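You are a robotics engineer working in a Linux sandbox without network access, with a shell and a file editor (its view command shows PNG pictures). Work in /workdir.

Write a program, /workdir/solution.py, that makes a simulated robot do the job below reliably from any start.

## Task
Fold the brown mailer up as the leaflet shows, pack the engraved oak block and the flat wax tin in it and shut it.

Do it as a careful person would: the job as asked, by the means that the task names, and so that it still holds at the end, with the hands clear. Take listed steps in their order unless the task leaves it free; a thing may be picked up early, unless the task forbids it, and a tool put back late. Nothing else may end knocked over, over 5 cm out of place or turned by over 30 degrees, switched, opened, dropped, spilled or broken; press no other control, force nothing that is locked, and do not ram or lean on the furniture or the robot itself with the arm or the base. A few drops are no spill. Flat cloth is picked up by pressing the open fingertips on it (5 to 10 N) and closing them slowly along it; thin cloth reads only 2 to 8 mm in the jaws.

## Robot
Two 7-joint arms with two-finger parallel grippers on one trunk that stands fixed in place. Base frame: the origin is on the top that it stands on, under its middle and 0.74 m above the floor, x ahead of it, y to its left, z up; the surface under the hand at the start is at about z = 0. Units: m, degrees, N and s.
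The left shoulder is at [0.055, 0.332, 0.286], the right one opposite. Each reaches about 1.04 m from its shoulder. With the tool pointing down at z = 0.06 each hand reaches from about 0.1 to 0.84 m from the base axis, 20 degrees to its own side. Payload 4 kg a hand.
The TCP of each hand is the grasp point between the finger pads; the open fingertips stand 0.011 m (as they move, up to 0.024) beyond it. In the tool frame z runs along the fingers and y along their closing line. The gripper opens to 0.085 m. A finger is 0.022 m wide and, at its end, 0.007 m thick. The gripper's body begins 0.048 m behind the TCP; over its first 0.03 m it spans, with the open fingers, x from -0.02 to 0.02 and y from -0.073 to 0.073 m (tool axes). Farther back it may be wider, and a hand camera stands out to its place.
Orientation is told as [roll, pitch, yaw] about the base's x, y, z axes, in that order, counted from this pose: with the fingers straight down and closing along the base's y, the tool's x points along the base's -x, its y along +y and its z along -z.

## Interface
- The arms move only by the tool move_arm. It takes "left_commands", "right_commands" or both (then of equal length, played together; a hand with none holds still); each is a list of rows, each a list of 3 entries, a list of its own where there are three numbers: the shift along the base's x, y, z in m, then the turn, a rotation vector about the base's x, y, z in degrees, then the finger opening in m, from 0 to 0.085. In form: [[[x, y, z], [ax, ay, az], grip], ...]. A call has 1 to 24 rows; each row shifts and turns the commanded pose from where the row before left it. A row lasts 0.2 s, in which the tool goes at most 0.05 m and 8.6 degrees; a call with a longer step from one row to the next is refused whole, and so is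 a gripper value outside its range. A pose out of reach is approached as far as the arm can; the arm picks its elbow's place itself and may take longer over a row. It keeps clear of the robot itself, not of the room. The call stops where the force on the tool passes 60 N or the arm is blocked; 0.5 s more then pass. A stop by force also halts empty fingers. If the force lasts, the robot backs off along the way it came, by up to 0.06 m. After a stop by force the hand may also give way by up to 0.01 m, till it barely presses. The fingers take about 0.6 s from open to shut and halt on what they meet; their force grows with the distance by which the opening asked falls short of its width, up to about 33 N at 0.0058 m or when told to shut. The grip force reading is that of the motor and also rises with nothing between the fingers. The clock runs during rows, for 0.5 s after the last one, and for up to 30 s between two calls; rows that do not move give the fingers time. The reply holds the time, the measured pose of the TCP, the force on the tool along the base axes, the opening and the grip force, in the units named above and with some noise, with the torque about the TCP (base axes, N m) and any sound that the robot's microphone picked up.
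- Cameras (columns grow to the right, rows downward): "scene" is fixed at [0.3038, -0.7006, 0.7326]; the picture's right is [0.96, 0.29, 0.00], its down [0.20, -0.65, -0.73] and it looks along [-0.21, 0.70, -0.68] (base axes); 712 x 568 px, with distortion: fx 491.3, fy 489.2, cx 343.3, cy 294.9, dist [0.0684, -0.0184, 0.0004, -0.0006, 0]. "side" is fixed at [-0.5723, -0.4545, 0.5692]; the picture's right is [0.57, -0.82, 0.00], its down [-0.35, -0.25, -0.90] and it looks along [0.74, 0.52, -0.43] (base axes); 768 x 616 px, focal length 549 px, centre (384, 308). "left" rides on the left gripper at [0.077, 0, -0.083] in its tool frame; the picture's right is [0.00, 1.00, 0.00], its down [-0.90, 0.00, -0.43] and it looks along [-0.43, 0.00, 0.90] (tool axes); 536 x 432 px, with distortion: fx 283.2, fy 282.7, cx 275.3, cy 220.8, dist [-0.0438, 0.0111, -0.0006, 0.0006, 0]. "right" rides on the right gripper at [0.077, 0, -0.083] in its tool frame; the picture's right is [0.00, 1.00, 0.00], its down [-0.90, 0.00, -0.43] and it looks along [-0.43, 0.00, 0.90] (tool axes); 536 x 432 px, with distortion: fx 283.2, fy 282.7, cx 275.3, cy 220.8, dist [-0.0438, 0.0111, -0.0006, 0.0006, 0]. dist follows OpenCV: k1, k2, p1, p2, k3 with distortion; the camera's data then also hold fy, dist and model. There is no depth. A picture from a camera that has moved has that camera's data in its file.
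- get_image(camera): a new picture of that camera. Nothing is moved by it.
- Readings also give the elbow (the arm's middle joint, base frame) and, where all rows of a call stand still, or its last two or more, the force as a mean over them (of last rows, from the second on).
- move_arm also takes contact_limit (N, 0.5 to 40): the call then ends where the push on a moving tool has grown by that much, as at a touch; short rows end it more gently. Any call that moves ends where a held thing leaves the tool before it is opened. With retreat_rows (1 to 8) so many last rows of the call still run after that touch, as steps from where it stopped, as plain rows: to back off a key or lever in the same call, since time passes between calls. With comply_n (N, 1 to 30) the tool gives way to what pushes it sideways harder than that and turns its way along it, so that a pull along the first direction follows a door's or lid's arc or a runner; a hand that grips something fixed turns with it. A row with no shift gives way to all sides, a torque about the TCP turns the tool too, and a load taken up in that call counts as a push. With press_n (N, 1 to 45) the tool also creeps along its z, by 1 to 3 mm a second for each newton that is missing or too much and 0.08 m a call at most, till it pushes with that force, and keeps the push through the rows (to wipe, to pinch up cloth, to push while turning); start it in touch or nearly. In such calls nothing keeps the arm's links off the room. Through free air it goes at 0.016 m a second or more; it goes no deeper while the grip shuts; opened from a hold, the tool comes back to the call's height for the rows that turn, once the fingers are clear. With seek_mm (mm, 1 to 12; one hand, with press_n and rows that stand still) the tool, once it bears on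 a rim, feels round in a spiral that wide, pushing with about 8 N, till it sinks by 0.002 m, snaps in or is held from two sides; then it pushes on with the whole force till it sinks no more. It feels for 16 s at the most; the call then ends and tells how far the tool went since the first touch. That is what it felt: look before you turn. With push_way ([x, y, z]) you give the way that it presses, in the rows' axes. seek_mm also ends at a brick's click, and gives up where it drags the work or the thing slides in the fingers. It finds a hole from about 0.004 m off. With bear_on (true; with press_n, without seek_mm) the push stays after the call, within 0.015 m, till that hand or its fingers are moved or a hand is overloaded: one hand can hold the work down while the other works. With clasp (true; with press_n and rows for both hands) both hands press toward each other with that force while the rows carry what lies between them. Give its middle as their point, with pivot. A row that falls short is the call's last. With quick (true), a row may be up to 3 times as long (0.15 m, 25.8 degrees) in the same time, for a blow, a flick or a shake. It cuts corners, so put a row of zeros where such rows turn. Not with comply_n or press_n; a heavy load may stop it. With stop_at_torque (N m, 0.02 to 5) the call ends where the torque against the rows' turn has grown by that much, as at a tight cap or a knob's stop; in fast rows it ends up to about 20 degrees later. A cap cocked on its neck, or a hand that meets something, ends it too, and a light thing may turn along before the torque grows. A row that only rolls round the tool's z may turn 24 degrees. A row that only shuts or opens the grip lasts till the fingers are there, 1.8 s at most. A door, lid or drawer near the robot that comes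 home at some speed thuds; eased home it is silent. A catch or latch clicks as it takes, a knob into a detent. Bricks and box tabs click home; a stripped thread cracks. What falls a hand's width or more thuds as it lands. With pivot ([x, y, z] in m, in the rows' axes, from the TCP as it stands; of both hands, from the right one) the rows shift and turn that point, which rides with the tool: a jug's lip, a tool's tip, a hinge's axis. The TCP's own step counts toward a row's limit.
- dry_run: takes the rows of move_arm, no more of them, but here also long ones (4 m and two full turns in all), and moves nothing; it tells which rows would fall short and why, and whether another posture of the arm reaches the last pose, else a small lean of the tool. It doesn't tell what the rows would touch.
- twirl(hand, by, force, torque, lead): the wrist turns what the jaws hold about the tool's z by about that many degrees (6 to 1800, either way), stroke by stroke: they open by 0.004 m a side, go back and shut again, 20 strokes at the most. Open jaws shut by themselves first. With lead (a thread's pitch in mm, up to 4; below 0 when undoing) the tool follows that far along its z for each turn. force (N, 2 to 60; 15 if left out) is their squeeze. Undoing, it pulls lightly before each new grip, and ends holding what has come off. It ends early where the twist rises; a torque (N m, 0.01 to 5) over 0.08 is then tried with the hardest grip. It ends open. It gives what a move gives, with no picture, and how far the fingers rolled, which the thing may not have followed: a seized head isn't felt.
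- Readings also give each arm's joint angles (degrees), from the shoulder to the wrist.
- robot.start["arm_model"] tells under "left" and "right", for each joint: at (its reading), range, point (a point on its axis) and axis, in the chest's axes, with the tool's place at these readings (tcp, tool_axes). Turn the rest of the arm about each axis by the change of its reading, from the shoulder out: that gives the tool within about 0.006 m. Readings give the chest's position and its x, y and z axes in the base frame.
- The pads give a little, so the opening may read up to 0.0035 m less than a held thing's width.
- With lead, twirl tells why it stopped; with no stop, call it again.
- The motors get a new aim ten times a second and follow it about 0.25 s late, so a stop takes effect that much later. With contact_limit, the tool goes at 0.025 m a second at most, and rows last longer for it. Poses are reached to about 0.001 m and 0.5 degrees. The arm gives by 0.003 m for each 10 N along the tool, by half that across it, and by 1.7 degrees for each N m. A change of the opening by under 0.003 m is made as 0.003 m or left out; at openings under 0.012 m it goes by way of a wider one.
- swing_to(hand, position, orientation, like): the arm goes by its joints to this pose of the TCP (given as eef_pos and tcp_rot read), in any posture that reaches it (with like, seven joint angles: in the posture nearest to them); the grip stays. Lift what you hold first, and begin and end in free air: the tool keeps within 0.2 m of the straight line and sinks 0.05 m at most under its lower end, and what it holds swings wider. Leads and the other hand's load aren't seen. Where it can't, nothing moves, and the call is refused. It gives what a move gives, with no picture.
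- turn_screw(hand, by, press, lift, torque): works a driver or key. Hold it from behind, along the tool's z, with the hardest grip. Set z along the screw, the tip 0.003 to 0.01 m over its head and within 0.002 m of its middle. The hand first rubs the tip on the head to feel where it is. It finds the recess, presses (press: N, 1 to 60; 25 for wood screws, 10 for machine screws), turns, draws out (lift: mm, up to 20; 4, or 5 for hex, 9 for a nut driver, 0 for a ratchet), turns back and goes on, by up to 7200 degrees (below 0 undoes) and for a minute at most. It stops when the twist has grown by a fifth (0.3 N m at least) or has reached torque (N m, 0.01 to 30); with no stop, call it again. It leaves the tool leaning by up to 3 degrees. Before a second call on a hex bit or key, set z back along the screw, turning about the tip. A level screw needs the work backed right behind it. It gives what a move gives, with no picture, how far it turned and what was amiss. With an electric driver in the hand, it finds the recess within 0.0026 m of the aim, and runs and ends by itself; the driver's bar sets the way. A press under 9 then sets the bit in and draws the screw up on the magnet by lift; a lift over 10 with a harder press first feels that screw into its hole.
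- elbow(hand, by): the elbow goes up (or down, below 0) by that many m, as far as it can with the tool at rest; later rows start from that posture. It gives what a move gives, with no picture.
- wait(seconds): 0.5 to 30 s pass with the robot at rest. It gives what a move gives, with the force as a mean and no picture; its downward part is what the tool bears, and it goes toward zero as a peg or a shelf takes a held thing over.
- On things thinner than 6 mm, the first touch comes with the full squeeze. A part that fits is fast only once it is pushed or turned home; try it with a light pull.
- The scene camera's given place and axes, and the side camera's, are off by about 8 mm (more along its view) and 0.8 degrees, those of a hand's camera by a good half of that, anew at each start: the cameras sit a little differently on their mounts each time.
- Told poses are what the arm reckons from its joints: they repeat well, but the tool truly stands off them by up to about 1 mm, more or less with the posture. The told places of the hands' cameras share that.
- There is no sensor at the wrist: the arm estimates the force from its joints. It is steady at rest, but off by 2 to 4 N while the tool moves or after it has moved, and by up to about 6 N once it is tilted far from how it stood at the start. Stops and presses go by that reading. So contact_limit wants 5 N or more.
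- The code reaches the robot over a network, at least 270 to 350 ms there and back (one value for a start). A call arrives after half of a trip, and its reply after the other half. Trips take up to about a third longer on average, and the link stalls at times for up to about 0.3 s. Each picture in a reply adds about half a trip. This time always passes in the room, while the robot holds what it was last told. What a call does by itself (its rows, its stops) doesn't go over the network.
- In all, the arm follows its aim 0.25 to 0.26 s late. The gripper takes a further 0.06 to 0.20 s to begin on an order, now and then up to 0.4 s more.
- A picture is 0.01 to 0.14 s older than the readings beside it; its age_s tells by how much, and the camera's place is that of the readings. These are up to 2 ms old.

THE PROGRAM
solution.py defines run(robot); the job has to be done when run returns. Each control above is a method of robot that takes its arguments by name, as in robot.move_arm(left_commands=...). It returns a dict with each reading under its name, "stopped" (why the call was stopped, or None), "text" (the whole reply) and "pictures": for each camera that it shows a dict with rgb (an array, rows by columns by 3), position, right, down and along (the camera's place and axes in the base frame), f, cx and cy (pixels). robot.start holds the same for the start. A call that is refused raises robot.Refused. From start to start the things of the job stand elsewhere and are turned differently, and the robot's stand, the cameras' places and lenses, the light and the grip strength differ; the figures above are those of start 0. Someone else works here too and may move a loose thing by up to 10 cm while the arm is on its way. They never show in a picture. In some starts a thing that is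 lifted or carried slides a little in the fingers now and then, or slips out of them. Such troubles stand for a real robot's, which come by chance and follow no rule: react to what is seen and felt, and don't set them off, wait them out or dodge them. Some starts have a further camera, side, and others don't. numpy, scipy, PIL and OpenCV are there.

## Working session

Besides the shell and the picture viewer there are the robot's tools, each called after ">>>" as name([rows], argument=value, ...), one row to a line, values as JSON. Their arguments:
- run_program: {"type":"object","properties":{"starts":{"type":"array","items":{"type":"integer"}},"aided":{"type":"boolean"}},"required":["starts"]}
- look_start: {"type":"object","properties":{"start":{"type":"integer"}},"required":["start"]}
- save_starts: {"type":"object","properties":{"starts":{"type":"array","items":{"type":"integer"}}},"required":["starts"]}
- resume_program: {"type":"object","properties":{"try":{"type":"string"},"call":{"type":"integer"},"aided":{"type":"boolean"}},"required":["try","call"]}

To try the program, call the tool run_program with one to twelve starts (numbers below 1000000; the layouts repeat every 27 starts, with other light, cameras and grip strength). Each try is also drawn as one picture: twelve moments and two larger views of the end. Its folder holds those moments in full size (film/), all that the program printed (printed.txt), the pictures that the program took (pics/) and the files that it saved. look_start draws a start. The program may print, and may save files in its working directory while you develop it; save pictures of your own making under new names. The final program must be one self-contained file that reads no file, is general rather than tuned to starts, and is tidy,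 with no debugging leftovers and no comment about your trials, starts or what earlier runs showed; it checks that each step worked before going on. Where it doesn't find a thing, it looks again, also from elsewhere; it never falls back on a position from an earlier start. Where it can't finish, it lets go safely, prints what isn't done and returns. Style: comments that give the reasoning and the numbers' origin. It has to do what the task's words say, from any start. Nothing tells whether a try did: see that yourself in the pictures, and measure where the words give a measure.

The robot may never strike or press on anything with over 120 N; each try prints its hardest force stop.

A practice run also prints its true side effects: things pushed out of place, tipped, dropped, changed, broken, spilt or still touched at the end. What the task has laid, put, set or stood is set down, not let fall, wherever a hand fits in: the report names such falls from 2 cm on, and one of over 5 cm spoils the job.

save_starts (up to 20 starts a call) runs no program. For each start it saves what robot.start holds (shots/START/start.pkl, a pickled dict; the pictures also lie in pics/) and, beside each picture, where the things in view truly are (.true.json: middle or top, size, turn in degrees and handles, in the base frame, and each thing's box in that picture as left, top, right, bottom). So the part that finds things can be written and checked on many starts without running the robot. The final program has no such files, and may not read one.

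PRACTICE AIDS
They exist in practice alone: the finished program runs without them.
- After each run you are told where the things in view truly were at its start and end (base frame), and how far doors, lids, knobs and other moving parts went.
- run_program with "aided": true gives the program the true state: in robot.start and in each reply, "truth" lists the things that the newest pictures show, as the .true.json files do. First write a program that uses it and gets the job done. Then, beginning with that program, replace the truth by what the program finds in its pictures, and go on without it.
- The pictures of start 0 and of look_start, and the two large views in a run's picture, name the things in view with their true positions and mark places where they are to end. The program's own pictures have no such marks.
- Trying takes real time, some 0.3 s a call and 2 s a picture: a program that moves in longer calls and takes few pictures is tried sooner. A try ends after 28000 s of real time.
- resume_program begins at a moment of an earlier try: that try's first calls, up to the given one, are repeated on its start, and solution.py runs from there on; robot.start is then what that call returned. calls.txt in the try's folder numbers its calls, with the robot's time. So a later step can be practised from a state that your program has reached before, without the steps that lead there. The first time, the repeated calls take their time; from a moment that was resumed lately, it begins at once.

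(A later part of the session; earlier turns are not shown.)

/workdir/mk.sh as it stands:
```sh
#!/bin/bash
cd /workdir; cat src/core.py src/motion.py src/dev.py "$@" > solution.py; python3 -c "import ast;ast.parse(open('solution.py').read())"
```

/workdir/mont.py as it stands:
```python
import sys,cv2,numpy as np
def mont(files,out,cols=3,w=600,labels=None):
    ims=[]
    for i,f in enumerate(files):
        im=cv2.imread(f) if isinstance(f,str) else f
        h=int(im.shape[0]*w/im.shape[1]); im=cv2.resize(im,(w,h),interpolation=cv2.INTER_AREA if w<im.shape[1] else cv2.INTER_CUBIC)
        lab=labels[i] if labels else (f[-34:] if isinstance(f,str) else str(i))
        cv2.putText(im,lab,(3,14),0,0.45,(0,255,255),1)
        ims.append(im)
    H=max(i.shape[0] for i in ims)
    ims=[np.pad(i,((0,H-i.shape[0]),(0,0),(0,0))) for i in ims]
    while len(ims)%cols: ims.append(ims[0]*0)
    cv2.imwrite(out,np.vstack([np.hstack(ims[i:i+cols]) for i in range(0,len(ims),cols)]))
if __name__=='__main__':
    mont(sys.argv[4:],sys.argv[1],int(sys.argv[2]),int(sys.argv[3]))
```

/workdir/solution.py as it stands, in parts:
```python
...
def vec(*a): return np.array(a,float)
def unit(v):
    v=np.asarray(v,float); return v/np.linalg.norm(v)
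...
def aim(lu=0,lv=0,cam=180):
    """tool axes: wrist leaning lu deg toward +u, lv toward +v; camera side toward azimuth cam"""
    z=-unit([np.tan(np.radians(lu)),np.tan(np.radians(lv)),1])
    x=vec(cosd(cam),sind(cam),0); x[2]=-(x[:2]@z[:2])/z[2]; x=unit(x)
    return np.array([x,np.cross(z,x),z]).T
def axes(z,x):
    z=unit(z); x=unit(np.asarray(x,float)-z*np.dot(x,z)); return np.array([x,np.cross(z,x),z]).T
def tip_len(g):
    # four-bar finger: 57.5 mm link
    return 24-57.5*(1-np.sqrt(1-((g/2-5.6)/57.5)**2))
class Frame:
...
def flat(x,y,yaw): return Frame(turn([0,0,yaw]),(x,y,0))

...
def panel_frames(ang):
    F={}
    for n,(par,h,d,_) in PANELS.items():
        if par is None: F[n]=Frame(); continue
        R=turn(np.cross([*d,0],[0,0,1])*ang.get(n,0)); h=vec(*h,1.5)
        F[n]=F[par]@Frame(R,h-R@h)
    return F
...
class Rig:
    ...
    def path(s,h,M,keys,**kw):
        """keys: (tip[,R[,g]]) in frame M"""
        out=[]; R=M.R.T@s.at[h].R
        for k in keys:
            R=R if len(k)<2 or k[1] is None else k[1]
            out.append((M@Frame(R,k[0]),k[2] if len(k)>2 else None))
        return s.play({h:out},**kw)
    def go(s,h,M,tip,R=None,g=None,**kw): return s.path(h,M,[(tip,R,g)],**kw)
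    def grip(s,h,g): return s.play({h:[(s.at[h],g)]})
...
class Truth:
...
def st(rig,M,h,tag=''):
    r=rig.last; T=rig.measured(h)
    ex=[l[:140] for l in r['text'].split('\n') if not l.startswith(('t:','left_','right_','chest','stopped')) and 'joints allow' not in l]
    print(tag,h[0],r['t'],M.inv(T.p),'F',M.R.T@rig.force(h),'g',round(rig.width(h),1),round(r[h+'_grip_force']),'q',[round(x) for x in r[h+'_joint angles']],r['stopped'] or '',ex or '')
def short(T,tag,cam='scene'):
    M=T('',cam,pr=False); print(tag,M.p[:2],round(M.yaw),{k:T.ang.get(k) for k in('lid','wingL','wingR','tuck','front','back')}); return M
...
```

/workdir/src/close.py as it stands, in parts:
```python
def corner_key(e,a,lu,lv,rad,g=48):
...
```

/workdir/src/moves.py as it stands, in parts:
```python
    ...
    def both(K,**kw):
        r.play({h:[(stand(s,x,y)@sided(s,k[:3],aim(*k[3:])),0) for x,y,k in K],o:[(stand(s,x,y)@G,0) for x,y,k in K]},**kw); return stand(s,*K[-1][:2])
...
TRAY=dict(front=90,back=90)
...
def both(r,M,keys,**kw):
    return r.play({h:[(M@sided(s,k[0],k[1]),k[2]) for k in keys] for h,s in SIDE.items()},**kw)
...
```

>>> resume_program(try="043_start0", call=301, aided=true)

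```text
start 0: the program ran to its end; ended at 668 s after 41 calls; force stops 0; side effects: sample mailer flap is still touched; picture: runs/044_start0/film.png
truly, at the start (base frame, m): brown mailer middle [0.201, 0.155, 0.002], turned -99.0 degrees; engraved oak block middle [0.17, 0.595, 0.01], turned 96.0 degrees; brown mailer inside top [0.205, 0.154, 0.003], turned -99.0 degrees; flat wax tin middle [0.037, -0.109, 0.01], turned -10.0 degrees; brown mailer right lid wing middle [0.37, 0.01, 0.002], turned to 0.0 degrees (shut 90.0, open 0.0); brown mailer lid middle [0.388, 0.126, 0.002], turned to -0.0 degrees (shut 90.0, open 0.0); brown mailer right back ear middle [0.274, 0.014, 0.002], turned to 0.0 degrees (shut 90.0, open 0.0); brown mailer back wall middle [0.296, 0.14, 0.002], turned to -0.0 degrees (shut 90.0, open 0.0); brown mailer tuck flap middle [0.476, 0.112, 0.002], turned to -0.0 degrees (shut 90.0, open 0.0); brown mailer left lid wing middle [0.406, 0.241, 0.002], turned to 0.0 degrees (shut 90.0, open 0.0); brown mailer right outer wall middle [0.18, 0.019, 0.002], turned to 0.0 degrees (shut 90.0, open 0.0); brown mailer right wall top middle [0.175, -0.017, 0.002], turned to 0.0 degrees (shut 90.0, open 0.0); brown mailer left back ear middle [0.314, 0.266, 0.002], turned to 0.0 degrees (shut 90.0, open 0.0); brown mailer right inner wall middle [0.169, -0.053, 0.002], turned to 0.0 degrees (shut 90.0, open 0.0); mailer leaflet middle [0.431, -0.262, 0.133], turned -95.0 degrees; brown mailer left outer wall middle [0.223, 0.29, 0.002], turned to 0.0 degrees (shut 90.0, open 0.0)
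truly, at the end (base frame, m): brown mailer middle [0.214, 0.02, 0.002], turned -90.0 degrees; engraved oak block middle [0.217, -0.006, 0.013], turned -180.0 degrees; brown mailer inside top [0.218, 0.02, 0.003], turned -90.0 degrees; flat wax tin middle [0.037, -0.109, 0.01], turned -10.0 degrees; brown mailer tuck flap middle [0.186, 0.02, 0.157], turned to 84.1 degrees (shut 90.0, open 0.0); brown mailer lid middle [0.245, 0.02, 0.119], turned to 32.5 degrees (shut 90.0, open 0.0); brown mailer right lid wing middle [0.223, -0.074, 0.107], turned to 86.2 degrees (shut 90.0, open 0.0); brown mailer left lid wing middle [0.223, 0.113, 0.107], turned to 86.2 degrees (shut 90.0, open 0.0); brown mailer front wall middle [0.153, 0.02, 0.035], turned to 90.1 degrees (shut 90.0, open 0.0); brown mailer back wall middle [0.276, 0.02, 0.035], turned to 89.4 degrees (shut 90.0, open 0.0); brown mailer right wall top middle [0.214, -0.081, 0.069], turned to 90.3 degrees (shut 90.0, open 0.0); brown mailer left wall top middle [0.214, 0.12, 0.069], turned to 90.2 degrees (shut 90.0, open 0.0); brown mailer right front ear middle [0.181, -0.081, 0.034], turned to 89.5 degrees (shut 90.0, open 0.0); brown mailer left front ear middle [0.181, 0.12, 0.034], turned to 89.5 degrees (shut 90.0, open 0.0); brown mailer right inner wall middle [0.214, -0.077, 0.036], turned to 89.1 degrees (shut 90.0, open 0.0); brown mailer left inner wall middle [0.214, 0.116, 0.036], turned to 89.2 degrees (shut 90.0, open 0.0)
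truly, parts that move: brown mailer right lid wing turns from 90 (shut) to 0 (open) degrees: 0 at the start, 0 to 95.3 on the way, 86.2 at the end; brown mailer lid turns from 90 (shut) to 0 (open) degrees: -0 at the start, -59.8 to 65.1 on the way, 32.5 at the end; brown mailer right back ear turns from 90 (shut) to 0 (open) degrees: 0 at the start, 0 to 0 on the way, 0 at the end; brown mailer back wall turns from 90 (shut) to 0 (open) degrees: -0 at the start, -0 to 91.1 on the way, 89.4 at the end; brown mailer tuck flap turns from 90 (shut) to 0 (open) degrees: -0 at the start, -0 to 107.1 on the way, 84.1 at the end; brown mailer left lid wing turns from 90 (shut) to 0 (open) degrees: 0 at the start, 0 to 100.9 on the way, 86.2 at the end; brown mailer right outer wall turns from 90 (shut) to 0 (open) degrees: 0 at the start, 0 to 89.7 on the way, 89.6 at the end; brown mailer right wall top turns from 90 (shut) to 0 (open) degrees: 0 at the start, 0 to 90.4 on the way, 90.3 at the end
start [221.8  19.8] 0 {'lid': -2.7, 'wingL': 59.3, 'wingR': 59.3, 'tuck': 53.2, 'front': 90.0, 'back': 91.0}
clasp [220.4  21. ] 0 {'lid': -2.0, 'wingL': 100.9, 'wingR': 95.3, 'tuck': 53.2, 'front': 90.0, 'back': 90.9}
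down [215.8  20. ] 0 {'lid': 55.2, 'wingL': 95.0, 'wingR': 89.3, 'tuck': 53.2, 'front': 90.0, 'back': 91.1}
released [211.4  18.6] 0 {'lid': 19.8, 'wingL': 80.0, 'wingR': 80.0, 'tuck': 53.2, 'front': 90.0, 'back': 91.1}
 l 619.4 [74.7  0.7 40.2] F [ 2.  -1.9 -0.9] g 80.7 0 q [45, 36, -2, 109, -11, 44, -38]  
 r 626.5 [  7.1   0.3 250.5] F [ 1.1 -0.6 -2.1] g 62.0 0 q [80, 10, -5, 107, 25, 64, -6]  
ready [211.4  18.6] 0 {'lid': 19.8, 'wingL': 80.0, 'wingR': 80.0, 'tuck': 53.2, 'front': 90.0, 'back': 91.1}
 r 633.0 [-39.2   1.  133. ] F [-7.  -1.4 11.2] g 64.9 13 q [90, 20, -2, 119, 33, 46, -26]  
(43, 80, 48, 62) [216.6  20. ] 0 {'lid': 49.5, 'wingL': 88.2, 'wingR': 88.2, 'tuck': 64.2, 'front': 90.0, 'back': 90.0}
 r 635.9 [-24.6   1.3 110.9] F [-5.2 -1.   7.6] g 54.3 6 q [89, 23, -1, 121, 36, 41, -28]  
(40, 113, 46, 50) [216.4  20.2] 0 {'lid': 40.3, 'wingL': 87.7, 'wingR': 87.7, 'tuck': 94.8, 'front': 90.0, 'back': 89.8}
 r 638.1 [-29.6   1.7 103.9] F [-7.2 -1.1 13.3] g 51.9 4 q [90, 24, 0, 122, 37, 40, -30]  
(32, 113, 40, 48) [216.8  20.2] 0 {'lid': 47.5, 'wingL': 88.1, 'wingR': 88.1, 'tuck': 90.3, 'front': 90.0, 'back': 89.8}
 r 640.0 [-39.4   1.7  92.6] F [-9.3 -1.6 11.8] g 51.7 14 q [93, 25, 0, 122, 38, 39, -34]  
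(20, 104, 28, 44) [217.   20.2] 0 {'lid': 55.3, 'wingL': 88.3, 'wingR': 88.3, 'tuck': 82.9, 'front': 90.0, 'back': 89.7}
free [214.8  19.2] 0 {'lid': 35.0, 'wingL': 86.7, 'wingR': 86.7, 'tuck': 88.9, 'front': 90.0, 'back': 90.0}
 r 647.6 [-51.5   0.8  74.6] F [-15.1  -2.9  12.4] g 0.0 26 q [75, 26, -11, 122, 28, 35, -19]  
pressed [220.2  20. ] 0 {'lid': 65.1, 'wingL': 88.5, 'wingR': 88.5, 'tuck': 105.1, 'front': 90.1, 'back': 88.1}
free [214.6  19.2] 0 {'lid': 32.3, 'wingL': 86.1, 'wingR': 86.1, 'tuck': 84.5, 'front': 90.1, 'back': 89.4}
later [214.2  19.8] 0 {'lid': 32.5, 'wingL': 86.2, 'wingR': 86.2, 'tuck': 84.1, 'front': 90.1, 'back': 89.4}
```

```bash
cd /workdir; ls runs/044_start0/pics/*.png | tr '\n' ' '; python3 - <<'EOF'
import cv2,glob,numpy as np
from mont import mont
fs=sorted(glob.glob('runs/044_start0/pics/*.png'))
mont([cv2.imread(f)[170:370,300:520] for f in fs[2:11]],'v/a.png',3,440,[f[-13:] for f in fs[2:11]])
EOF
```

```text
runs/044_start0/pics/364_scene.png runs/044_start0/pics/371_scene.png runs/044_start0/pics/373_scene.png runs/044_start0/pics/376_scene.png runs/044_start0/pics/383_scene.png runs/044_start0/pics/386_scene.png runs/044_start0/pics/388_scene.png runs/044_start0/pics/390_scene.png runs/044_start0/pics/392_scene.png runs/044_start0/pics/394_scene.png runs/044_start0/pics/399_scene.png runs/044_start0/pics/401_scene.png runs/044_start0/pics/404_scene.png 
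```

View /workdir/v/a.png

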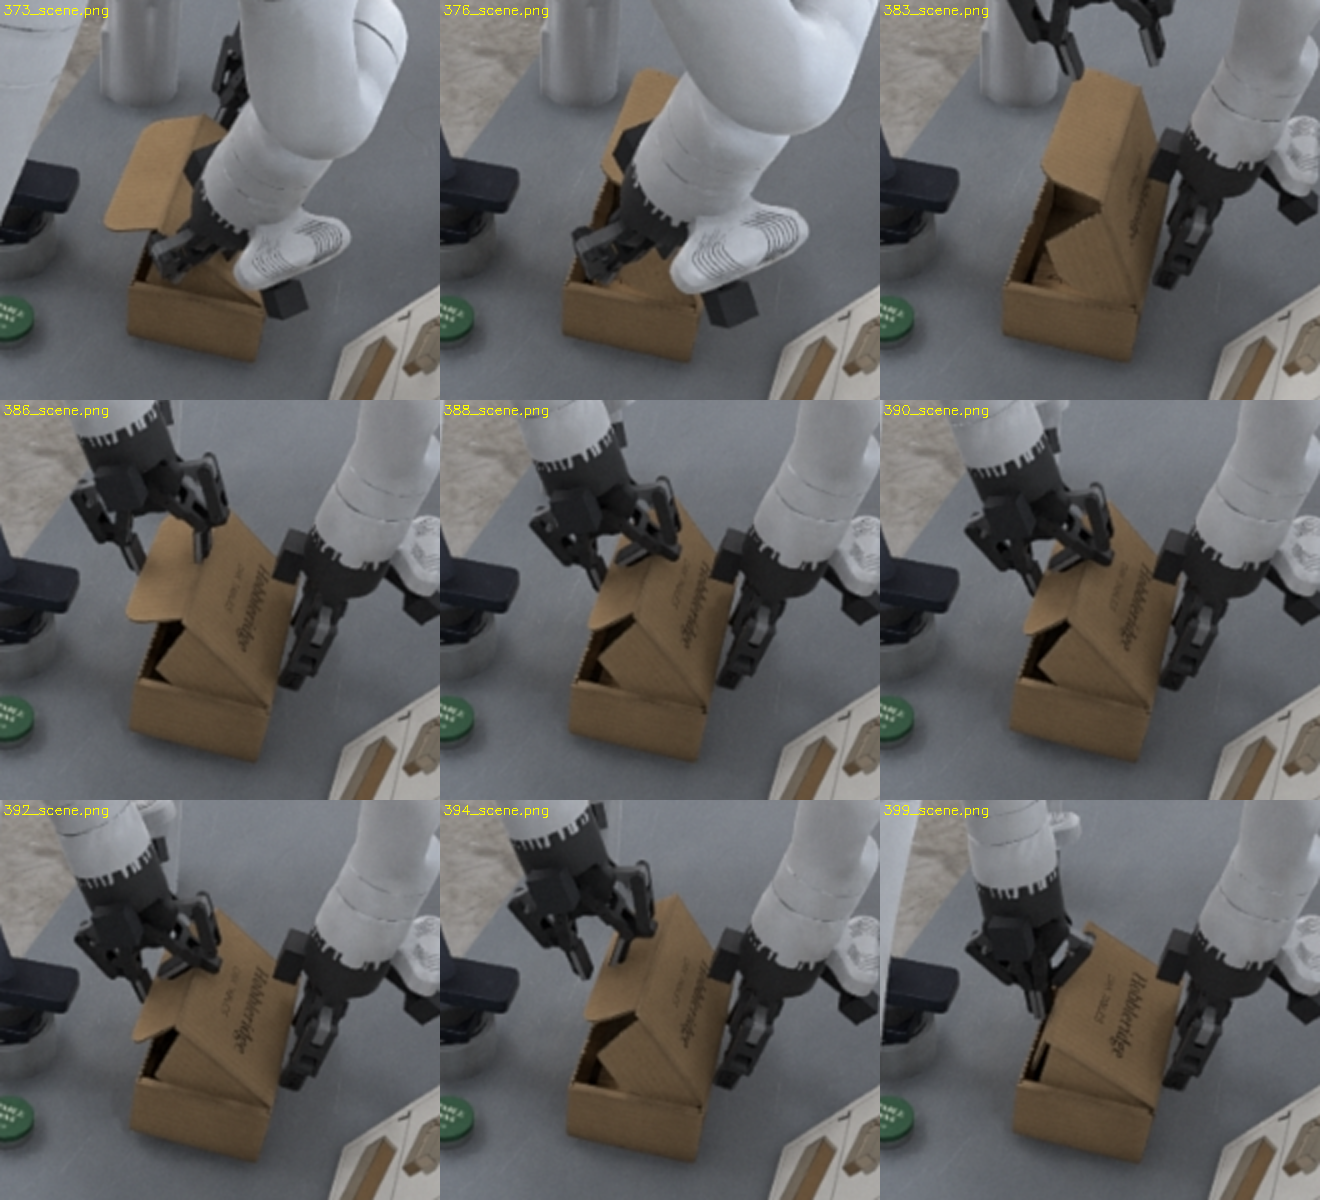

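```bash
cd /workdir; cat >> src/close.py <<'EOF'
def front_key(e,t,d,rad,gap=0):
    F=panel_frames(dict(TRAY,lid=90-e,tuck=t))
    A=F['lid']((128.5+rad,0,-gap)); B=F['tuck']((248+d,0,0)); y=unit(A-B)
    g=np.linalg.norm(A-B); z=vec(y[2],0,-y[0])
    if F['tuck'].R[:,2]@y<0: B=B+7*y; g-=7
    return (A+B)/2-z*(tip_len(g)-24),axes(z,(0,1,0)),g
EOF
cat > e7.py <<'EOF'
def run(robot):
  try:
    r=Rig(robot); T=Truth(r); M=flat(221.8,19.8,0)
    both(r,M,[corner_key(25,97,17,22,91)],step=8); robot.wait(seconds=3); short(T,'down')
    both(r,M,[corner_key(25,84,17,22,91)],step=8)
    both(r,M,[corner_key(e,84,15,22,91) for e in(32,39,46,53,60)],step=3); short(T,'eased')
    p,R,g=corner_key(60,84,15,22,91); both(r,M,[(p+(15,60,15),R,g),(p+(15,80,50),R,g)],step=20); M=short(T,'released'); e=90-T.ang['lid']; t=T.ang['tuck']
    R=aim(12,0,0); r.swing('left',M@Frame(R,(100,0,130))); r.grip('left',80)
    r.path('left',M,[((85,0,45),),((74.5,0,40),)],step=15); st(r,M,'left')
    p,R,g=front_key(57,t,48,92,4)
    r.swing('right',Frame(aim(0,0,60),(170,-140,220))); r.grip('right',g); r.swing('right',M@Frame(R,p+(0,0,45))); st(r,M,'right'); short(T,'ready'); robot.wait(seconds=.5)
    for K in([(57,t,48,92,4),(47,t,48,92,4)],[(45,70,48,92,4),(44,80,48,92,4)],[(43,92,48,90,4),(42,103,47,84,3),(41,113,46,80,0)],[(32,113,40,78)],[(26,108,34,78),(20,104,28,80)]):
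        r.path('right',M,[front_key(*k) for k in K],step=10); st(r,M,'right'); short(T,str(K[-1]))
    p,R,g=front_key(20,104,28,80); r.go('right',M,p+(-8,0,0),g=g+16); r.go('right',M,p+(-8,0,30),step=5); short(T,'free'); robot.wait(seconds=.5)
    r.go('right',M,(-30,0,150),aim(-10,0,90),0); r.go('right',M,(-30,0,69),step=12); st(r,M,'right'); robot.wait(seconds=4); short(T,'pressed')
    r.go('right',M,(-30,0,150)); short(T,'free'); r.go('left',M,(95,0,150)); robot.wait(seconds=10); short(T,'later')
  except Exception as e: print('ERR',repr(e)[-700:])
EOF
./mk.sh src/moves.py src/close.py e7.py; sed -n '/^302/,/^314/p' runs/044_start0/calls.txt | tr '\n' ';'; python3 - <<'EOF'
exec(open('solution.py').read())
for k in[(57,53,48,92,4),(47,53,48,92,4),(45,70,48,92,4),(44,80,48,92,4),(43,92,48,90,4),(42,103,47,84,3),(41,113,46,80,0),(32,113,40,78),(26,108,34,78),(20,104,28,80)]:
    p,R,g=front_key(*k); print(k,p,np.degrees(np.arcsin(R[0,2])).round(),g.round())
EOF
```

```text
302 577.9 s get_image;303 580.4 s move_arm;304 584.5 s swing_to;305 594.8 s swing_to;306 596.9 s swing_to;307 599.6 s move_arm;308 601.5 s move_arm;309 601.9 s get_image;310 605.8 s move_arm;311 606.1 s get_image;312 609.2 s wait;313 611.5 s move_arm;314 611.9 s get_image;(57, 53, 48, 92, 4) [-20.8   0.  153.1] -20.0 72.0
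(47, 53, 48, 92, 4) [-34.2   0.  137.6] -10.0 72.0
(45, 70, 48, 92, 4) [-33.1   0.  128.5] 3.0 68.0
(44, 80, 48, 92, 4) [-31.4   0.  124.1] 11.0 64.0
(43, 92, 48, 90, 4) [-27.9   0.  119. ] 18.0 61.0
(42, 103, 47, 84, 3) [-23.1   0.  113.7] 20.0 57.0
(41, 113, 46, 80, 0) [-20.    0.  109.8] 22.0 50.0
(32, 113, 40, 78) [-24.7   0.   99.2] 23.0 48.0
(26, 108, 34, 78) [-29.1   0.   93.1] 21.0 47.0
(20, 104, 28, 80) [-33.4   0.   87.2] 20.0 45.0
```

```bash
cd /workdir; ls; ls src; wc -l src/*.py e7.py; cat mk.sh
```

```text
chain.py
e1.py
e2.py
e3.py
e4.py
e5.py
e6.py
e7.py
geo.py
lay.py
lib0.py
lib1.py
mast.py
mk.sh
model.py
mont.py
pics
rect.py
runs
shots
solution.py
src
start0
summ.py
t1.py
t2.py
t3.py
t4.py
t5.py
t6.py
t7.py
top.py
v
close.py
core.py
dev.py
motion.py
moves.py
   29 src/close.py
   56 src/core.py
   28 src/dev.py
  103 src/motion.py
  101 src/moves.py
   17 e7.py
  334 total
#!/bin/bash
cd /workdir; cat src/core.py src/motion.py src/dev.py "$@" > solution.py; python3 -c "import ast;ast.parse(open('solution.py').read())"
```

```bash
cd /workdir; cat src/core.py src/motion.py src/dev.py
```

```text
import numpy as np, cv2, time
from scipy.spatial.transform import Rotation

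def sind(a): return np.sin(np.radians(a))
def cosd(a): return np.cos(np.radians(a))
def vec(*a): return np.array(a,float)
def unit(v):
    v=np.asarray(v,float); return v/np.linalg.norm(v)
def turn(v): return Rotation.from_rotvec(np.asarray(v,float),degrees=True).as_matrix()
def turn_of(R): return Rotation.from_matrix(R).as_rotvec(degrees=True)
def wrap(a): return (a+180)%360-180
DOWN=np.diag([-1.,1.,-1.])
def aim(lu=0,lv=0,cam=180):
    """tool axes: wrist leaning lu deg toward +u, lv toward +v; camera side toward azimuth cam"""
    z=-unit([np.tan(np.radians(lu)),np.tan(np.radians(lv)),1])
    x=vec(cosd(cam),sind(cam),0); x[2]=-(x[:2]@z[:2])/z[2]; x=unit(x)
    return np.array([x,np.cross(z,x),z]).T
def axes(z,x):
    z=unit(z); x=unit(np.asarray(x,float)-z*np.dot(x,z)); return np.array([x,np.cross(z,x),z]).T
def tip_len(g):
    # four-bar finger: 57.5 mm link
    return 24-57.5*(1-np.sqrt(1-((g/2-5.6)/57.5)**2))
class Frame:
    def __init__(s,R=None,p=(0,0,0)):
        s.R=np.eye(3) if R is None else R; s.p=np.asarray(p,float)
    def __call__(s,q): return np.asarray(q,float)@s.R.T+s.p
    def inv(s,q): return (np.asarray(q,float)-s.p)@s.R
    def __matmul__(s,o): return Frame(s.R@o.R,s(o.p))
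    def inverse(s): return Frame(s.R.T,-s.p@s.R)
    @property
    def yaw(s): return np.degrees(np.arctan2(s.R[1,0],s.R[0,0]))
def flat(x,y,yaw): return Frame(turn([0,0,yaw]),(x,y,0))

def _panels():
    P={'base':(None,None,None,[(-61.4,-103.2),(61.4,-103.2),(61.4,103.2),(-61.4,103.2)]),
       'front':('base',(-61.4,0),(-1,0),[(-61.4,-100),(-61.4,100),(-128.5,100),(-128.5,11),(-121,8),(-117.5,0),(-121,-8),(-128.5,-11),(-128.5,-100)]),
       'back':('base',(61.4,0),(1,0),[(61.4,-100),(128.5,-100),(128.5,100),(61.4,100)]),
       'lid':('back',(128.5,0),(1,0),[(128.5,-92),(248,-92),(248,92),(128.5,92)]),
       'tuck':('lid',(248,0),(1,0),[(248,-88),(291,-88),(305,-82),(311,-68),(311,68),(305,82),(291,88),(248,88)])}
    for s,n in((1,'L'),(-1,'R')):
        m=lambda pts:[(u,s*v) for u,v in pts][::s]
        P['fear'+n]=('front',(0,s*100),(0,s),m([(-65,100),(-65,158.5),(-111,158.5),(-126,132),(-127,100)]))
        P['bear'+n]=('back',(0,s*100),(0,s),m([(65,100),(127,100),(126,132),(111,158.5),(65,158.5)]))
        P['outer'+n]=('base',(0,s*103.2),(0,s),m([(-63,103.2),(63,103.2),(63,170.2),(-63,170.2)]))
        P['top'+n]=('outer'+n,(0,s*170.2),(0,s),m([(-60,170.2),(60,170.2),(60,177),(-60,177)]))
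        P['inner'+n]=('top'+n,(0,s*177),(0,s),m([(-59,177),(59,177),(56,243.5),(-56,243.5)]))
        P['wing'+n]=('lid',(0,s*92),(0,s),m([(131,92),(243,92),(223,151),(185,151),(165,143),(145,122),(131,95)]))
    return P
PANELS=_panels()
def panel_frames(ang):
    F={}
    for n,(par,h,d,_) in PANELS.items():
        if par is None: F[n]=Frame(); continue
        R=turn(np.cross([*d,0],[0,0,1])*ang.get(n,0)); h=vec(*h,1.5)
        F[n]=F[par]@Frame(R,h-R@h)
    return F
TIP=24.
BASE={'left':vec(60,330,286),'right':vec(60,-330,286)}
SIDE={'left':1,'right':-1}
OTHER={'left':'right','right':'left'}
class Rig:
    def __init__(s,robot):
        s.robot=robot; s.last=robot.start; s.at={}; s.g={}
        for h in BASE: s.at[h]=s.measured(h); s.g[h]=min(85,s.last[h+'_grip_width']*1000)
    def measured(s,h):
        R=Rotation.from_euler('xyz',s.last[h+'_tcp_rot'],degrees=True).as_matrix()@DOWN
        return Frame(R,vec(*s.last[h+'_eef_pos'])*1000+R[:,2]*TIP)
    def width(s,h): return s.last[h+'_grip_width']*1000
    def force(s,h): return vec(*s.last[h+'_force'])
    def play(s,plan,step=40,swing=8,**kw):
        """plan: hand -> [(Frame, opening)]; the hands reach their keys together"""
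        R={h:[] for h in plan}; now={h:(s.at[h],s.g[h]) for h in plan}
        for i in range(max(map(len,plan.values()))):
            leg={}; n=1
            for h,keys in plan.items():
                (T,g),(K,g1)=now[h],keys[min(i,len(keys)-1)]
                now[h]=K,g if g1 is None else g1
                leg[h]=T,g,turn_of(K.R@T.R.T),K.p-T.p,now[h][1]-g
                n=int(max(n,np.ceil(np.linalg.norm(leg[h][3])/step),np.ceil(np.linalg.norm(leg[h][2])/swing)))
            for h,(T,g,rv,d,dg) in leg.items():
                R[h]+=[(Frame(turn(rv*j/n)@T.R,T.p+d*j/n),g+dg*j/n) for j in range(1,n+1)]
        n=len(R[h])
        for i in range(0,n,24):
            cmd={}
            for h in R:
                T=s.at[h]; cmd[h+'_commands']=rows=[]
                for K,g in R[h][i:i+24]:
                    rows.append([list((K.p-K.R[:,2]*TIP-T.p+T.R[:,2]*TIP)/1000),list(turn_of(K.R@T.R.T)),float(np.clip(g,0,85))/1000]); T=K
                s.at[h],s.g[h]=T,g
            s.last=s.robot.move_arm(**cmd,**kw)
            if s.last['stopped'] or 'out of reach' in s.last['text']:
                for h in R: s.at[h]=s.measured(h)
                if 'out of reach' in s.last['text']: raise RuntimeError([l for l in s.last['text'].split('\n') if 'reach' in l or 'angles' in l or 'eef' in l])
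                return False
        return True
    def path(s,h,M,keys,**kw):
        """keys: (tip[,R[,g]]) in frame M"""
        out=[]; R=M.R.T@s.at[h].R
        for k in keys:
            R=R if len(k)<2 or k[1] is None else k[1]
            out.append((M@Frame(R,k[0]),k[2] if len(k)>2 else None))
        return s.play({h:out},**kw)
    def go(s,h,M,tip,R=None,g=None,**kw): return s.path(h,M,[(tip,R,g)],**kw)
    def grip(s,h,g): return s.play({h:[(s.at[h],g)]})
    def posture(s,h,T):
        """lean toward x, y; camera bearing from the arm's outward direction; wrist bearing and distance from the shoulder"""
        z=-T.R[:,2]; W=T.p+334*z-BASE[h]; out=np.degrees(np.arctan2(W[1],W[0]))
        return vec(np.degrees(np.arctan2(z[0],z[2])),np.degrees(np.arctan2(z[1],z[2])),out+wrap(np.degrees(np.arctan2(T.R[1,0],T.R[0,0]))-out),out,np.hypot(*W[:2]))
    def transit_keys(s,h,T,g=None,high=290):
        A=s.at[h]; a,b=s.posture(h,A),s.posture(h,T)
        z0,z1=max(high,A.p[2]),max(high,T.p[2])
        n=int(max(1,np.ceil(np.abs(b-a)[:4].max()/16)))
        keys=[(Frame(A.R,(*A.p[:2],z0)),None)] if z0>A.p[2]+1 else []
        for t in np.arange(1,n+1)/n:
            lu,lv,cam,out,rad=a+(b-a)*t; R=aim(lu,lv,cam)
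            rad-=max(0,rad-270)*np.sin(np.pi*t)*min(1,abs(b[3]-a[3])/120)
            p=BASE[h]+rad*vec(cosd(out),sind(out),0)+334*R[:,2]
            keys.append((Frame(R,(*p[:2],z0+(z1-z0)*t)),g))
        return keys+[(T,g)]
    def transit(s,h,M,tip,R,g=None,high=290,**kw):
        return s.play({h:s.transit_keys(h,M@Frame(R,tip),g,high)},step=45,swing=8.3,**kw)
    def press(s,h,M,tip,depth=10):
        """down to a touch, then `depth` mm further"""
        s.go(h,M,vec(*tip)-vec(0,0,8),contact_limit=7,step=5)
        z=s.at[h].p[2]
        s.go(h,M,(tip[0],tip[1],z-depth),step=5)
        return z
WORLD=Frame()
def _sync(s,h): s.at[h]=s.measured(h)
Rig.sync=_sync
MIRROR=np.diag([1,-1,1.])
def joints(h,T):
    R,p=(T.R,T.p) if h=='left' else (MIRROR@T.R@MIRROR,MIRROR@T.p)
    W=p-334*R[:,2]-BASE['left']; d=np.clip(np.linalg.norm(W),200,734)
    out=np.degrees(np.arctan2(W[1],W[0]))
    j4=180-np.degrees(np.arccos((421**2+314**2-d*d)/(2*421*314)))
    j2=np.degrees(np.arctan2(np.hypot(*W[:2]),W[2])-np.arccos((421**2+d*d-314**2)/(2*421*d)))
    a,j6,c=Rotation.from_matrix((turn([0,0,out])@turn([0,j2+j4,0])).T@R).as_euler('ZYZ',degrees=True)
    if abs(a)>135: a,j6,c=wrap(a+180),-j6,c+180
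    return vec(-out,j2,0,j4,a,j6,wrap(c-180))
def _swing(s,h,T):
    s.last=s.robot.swing_to(hand=h,position=list((T.p-T.R[:,2]*TIP)/1000),orientation=list(Rotation.from_matrix(T.R@DOWN).as_euler('xyz',degrees=True)),like=list(joints(h,T)))
    s.at[h]=T
    if s.last['stopped']: raise RuntimeError(s.last['text'])
def _travel(s,h,T,g=None,high=150):
    A=s.at[h]; a,b=s.posture(h,A),s.posture(h,T)
    if abs(a[3]-b[3])<40: s.play({h:s.transit_keys(h,T,g,high)},step=45,swing=8.3); return
    z0,z1=max(high,A.p[2]),max(high,T.p[2])
    if z0>A.p[2]+1: s.play({h:[(Frame(A.R,(*A.p[:2],z0)),None)]})
    n=int(np.ceil(abs(a[3]-b[3])/65))
    for t in np.arange(1,n+1)/n:
        lu,lv,cam,out,rad=a+(b-a)*t; R=aim(lu,lv,cam)
        rad-=max(0,rad-265)*np.sin(np.pi*t)
        p=BASE[h]+rad*vec(cosd(out),sind(out),0)+334*R[:,2]
        s.swing(h,Frame(R,(*p[:2],z0+(z1-z0)*t)))
    if g is not None: s.grip(h,g)
    s.play({h:[(T,None)]})
Rig.swing=_swing; Rig.travel=_travel
Rig.transit=lambda s,h,M,tip,R,g=None,high=150: s.travel(h,M@Frame(R,tip),g,high)
np.set_printoptions(suppress=True,precision=1,linewidth=200)
SHORT={'front wall':'front','back wall':'back','lid':'lid','tuck flap':'tuck'}
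for a,n in(('left','L'),('right','R')):
    for k,v in(('front ear','fear'),('back ear','bear'),('outer wall','outer'),('wall top','top'),('inner wall','inner'),('lid wing','wing')): SHORT[a+' '+k]=v+n
class Truth:
    def __init__(s,rig): s.rig=rig; s.ang={}; s.things={}; s.M=None
    def take(s,lst,tag='',pr=True):
        th={x['name']:x for x in lst}; s.things.update(th); new={}
        for k,x in th.items():
            if 'now' in x and k[13:] in SHORT: new[SHORT[k[13:]]]=x['now']
        s.ang.update(new); m=th.get('brown mailer')
        if m:
            yaw=m['yaw']+90; c=vec(*m['centre'])*1000
            F=panel_frames(s.ang); A=[(0,0)];B=[c[:2]]
            for k,x in th.items():
                if 'pivot' in x and k[13:] in('left outer wall','right outer wall','back wall','front wall'):
                    A.append(PANELS[SHORT[k[13:]]][1]); B.append(vec(*x['pivot'][:2])*1000)
            A=np.array(A,float);B=np.array(B)
            s.M=flat(*(B-A@turn([0,0,yaw])[:2,:2].T).mean(0),yaw)
        if pr: print('TRUE',tag,(s.M.p[:2],round(s.M.yaw),'z',m['centre'][2],'tilt',m['tilt']) if m else None,' '.join(f'{k}={v:.0f}' for k,v in sorted(new.items()) if abs(v)>1))
        return s.M
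    def __call__(s,tag='',cam='scene',pr=True): return s.take(s.rig.robot.get_image(camera=cam)['truth'],tag,pr)
def st(rig,M,h,tag=''):
    r=rig.last; T=rig.measured(h)
    ex=[l[:140] for l in r['text'].split('\n') if not l.startswith(('t:','left_','right_','chest','stopped')) and 'joints allow' not in l]
    print(tag,h[0],r['t'],M.inv(T.p),'F',M.R.T@rig.force(h),'g',round(rig.width(h),1),round(r[h+'_grip_force']),'q',[round(x) for x in r[h+'_joint angles']],r['stopped'] or '',ex or '')
def short(T,tag,cam='scene'):
    M=T('',cam,pr=False); print(tag,M.p[:2],round(M.yaw),{k:T.ang.get(k) for k in('lid','wingL','wingR','tuck','front','back')}); return M
```

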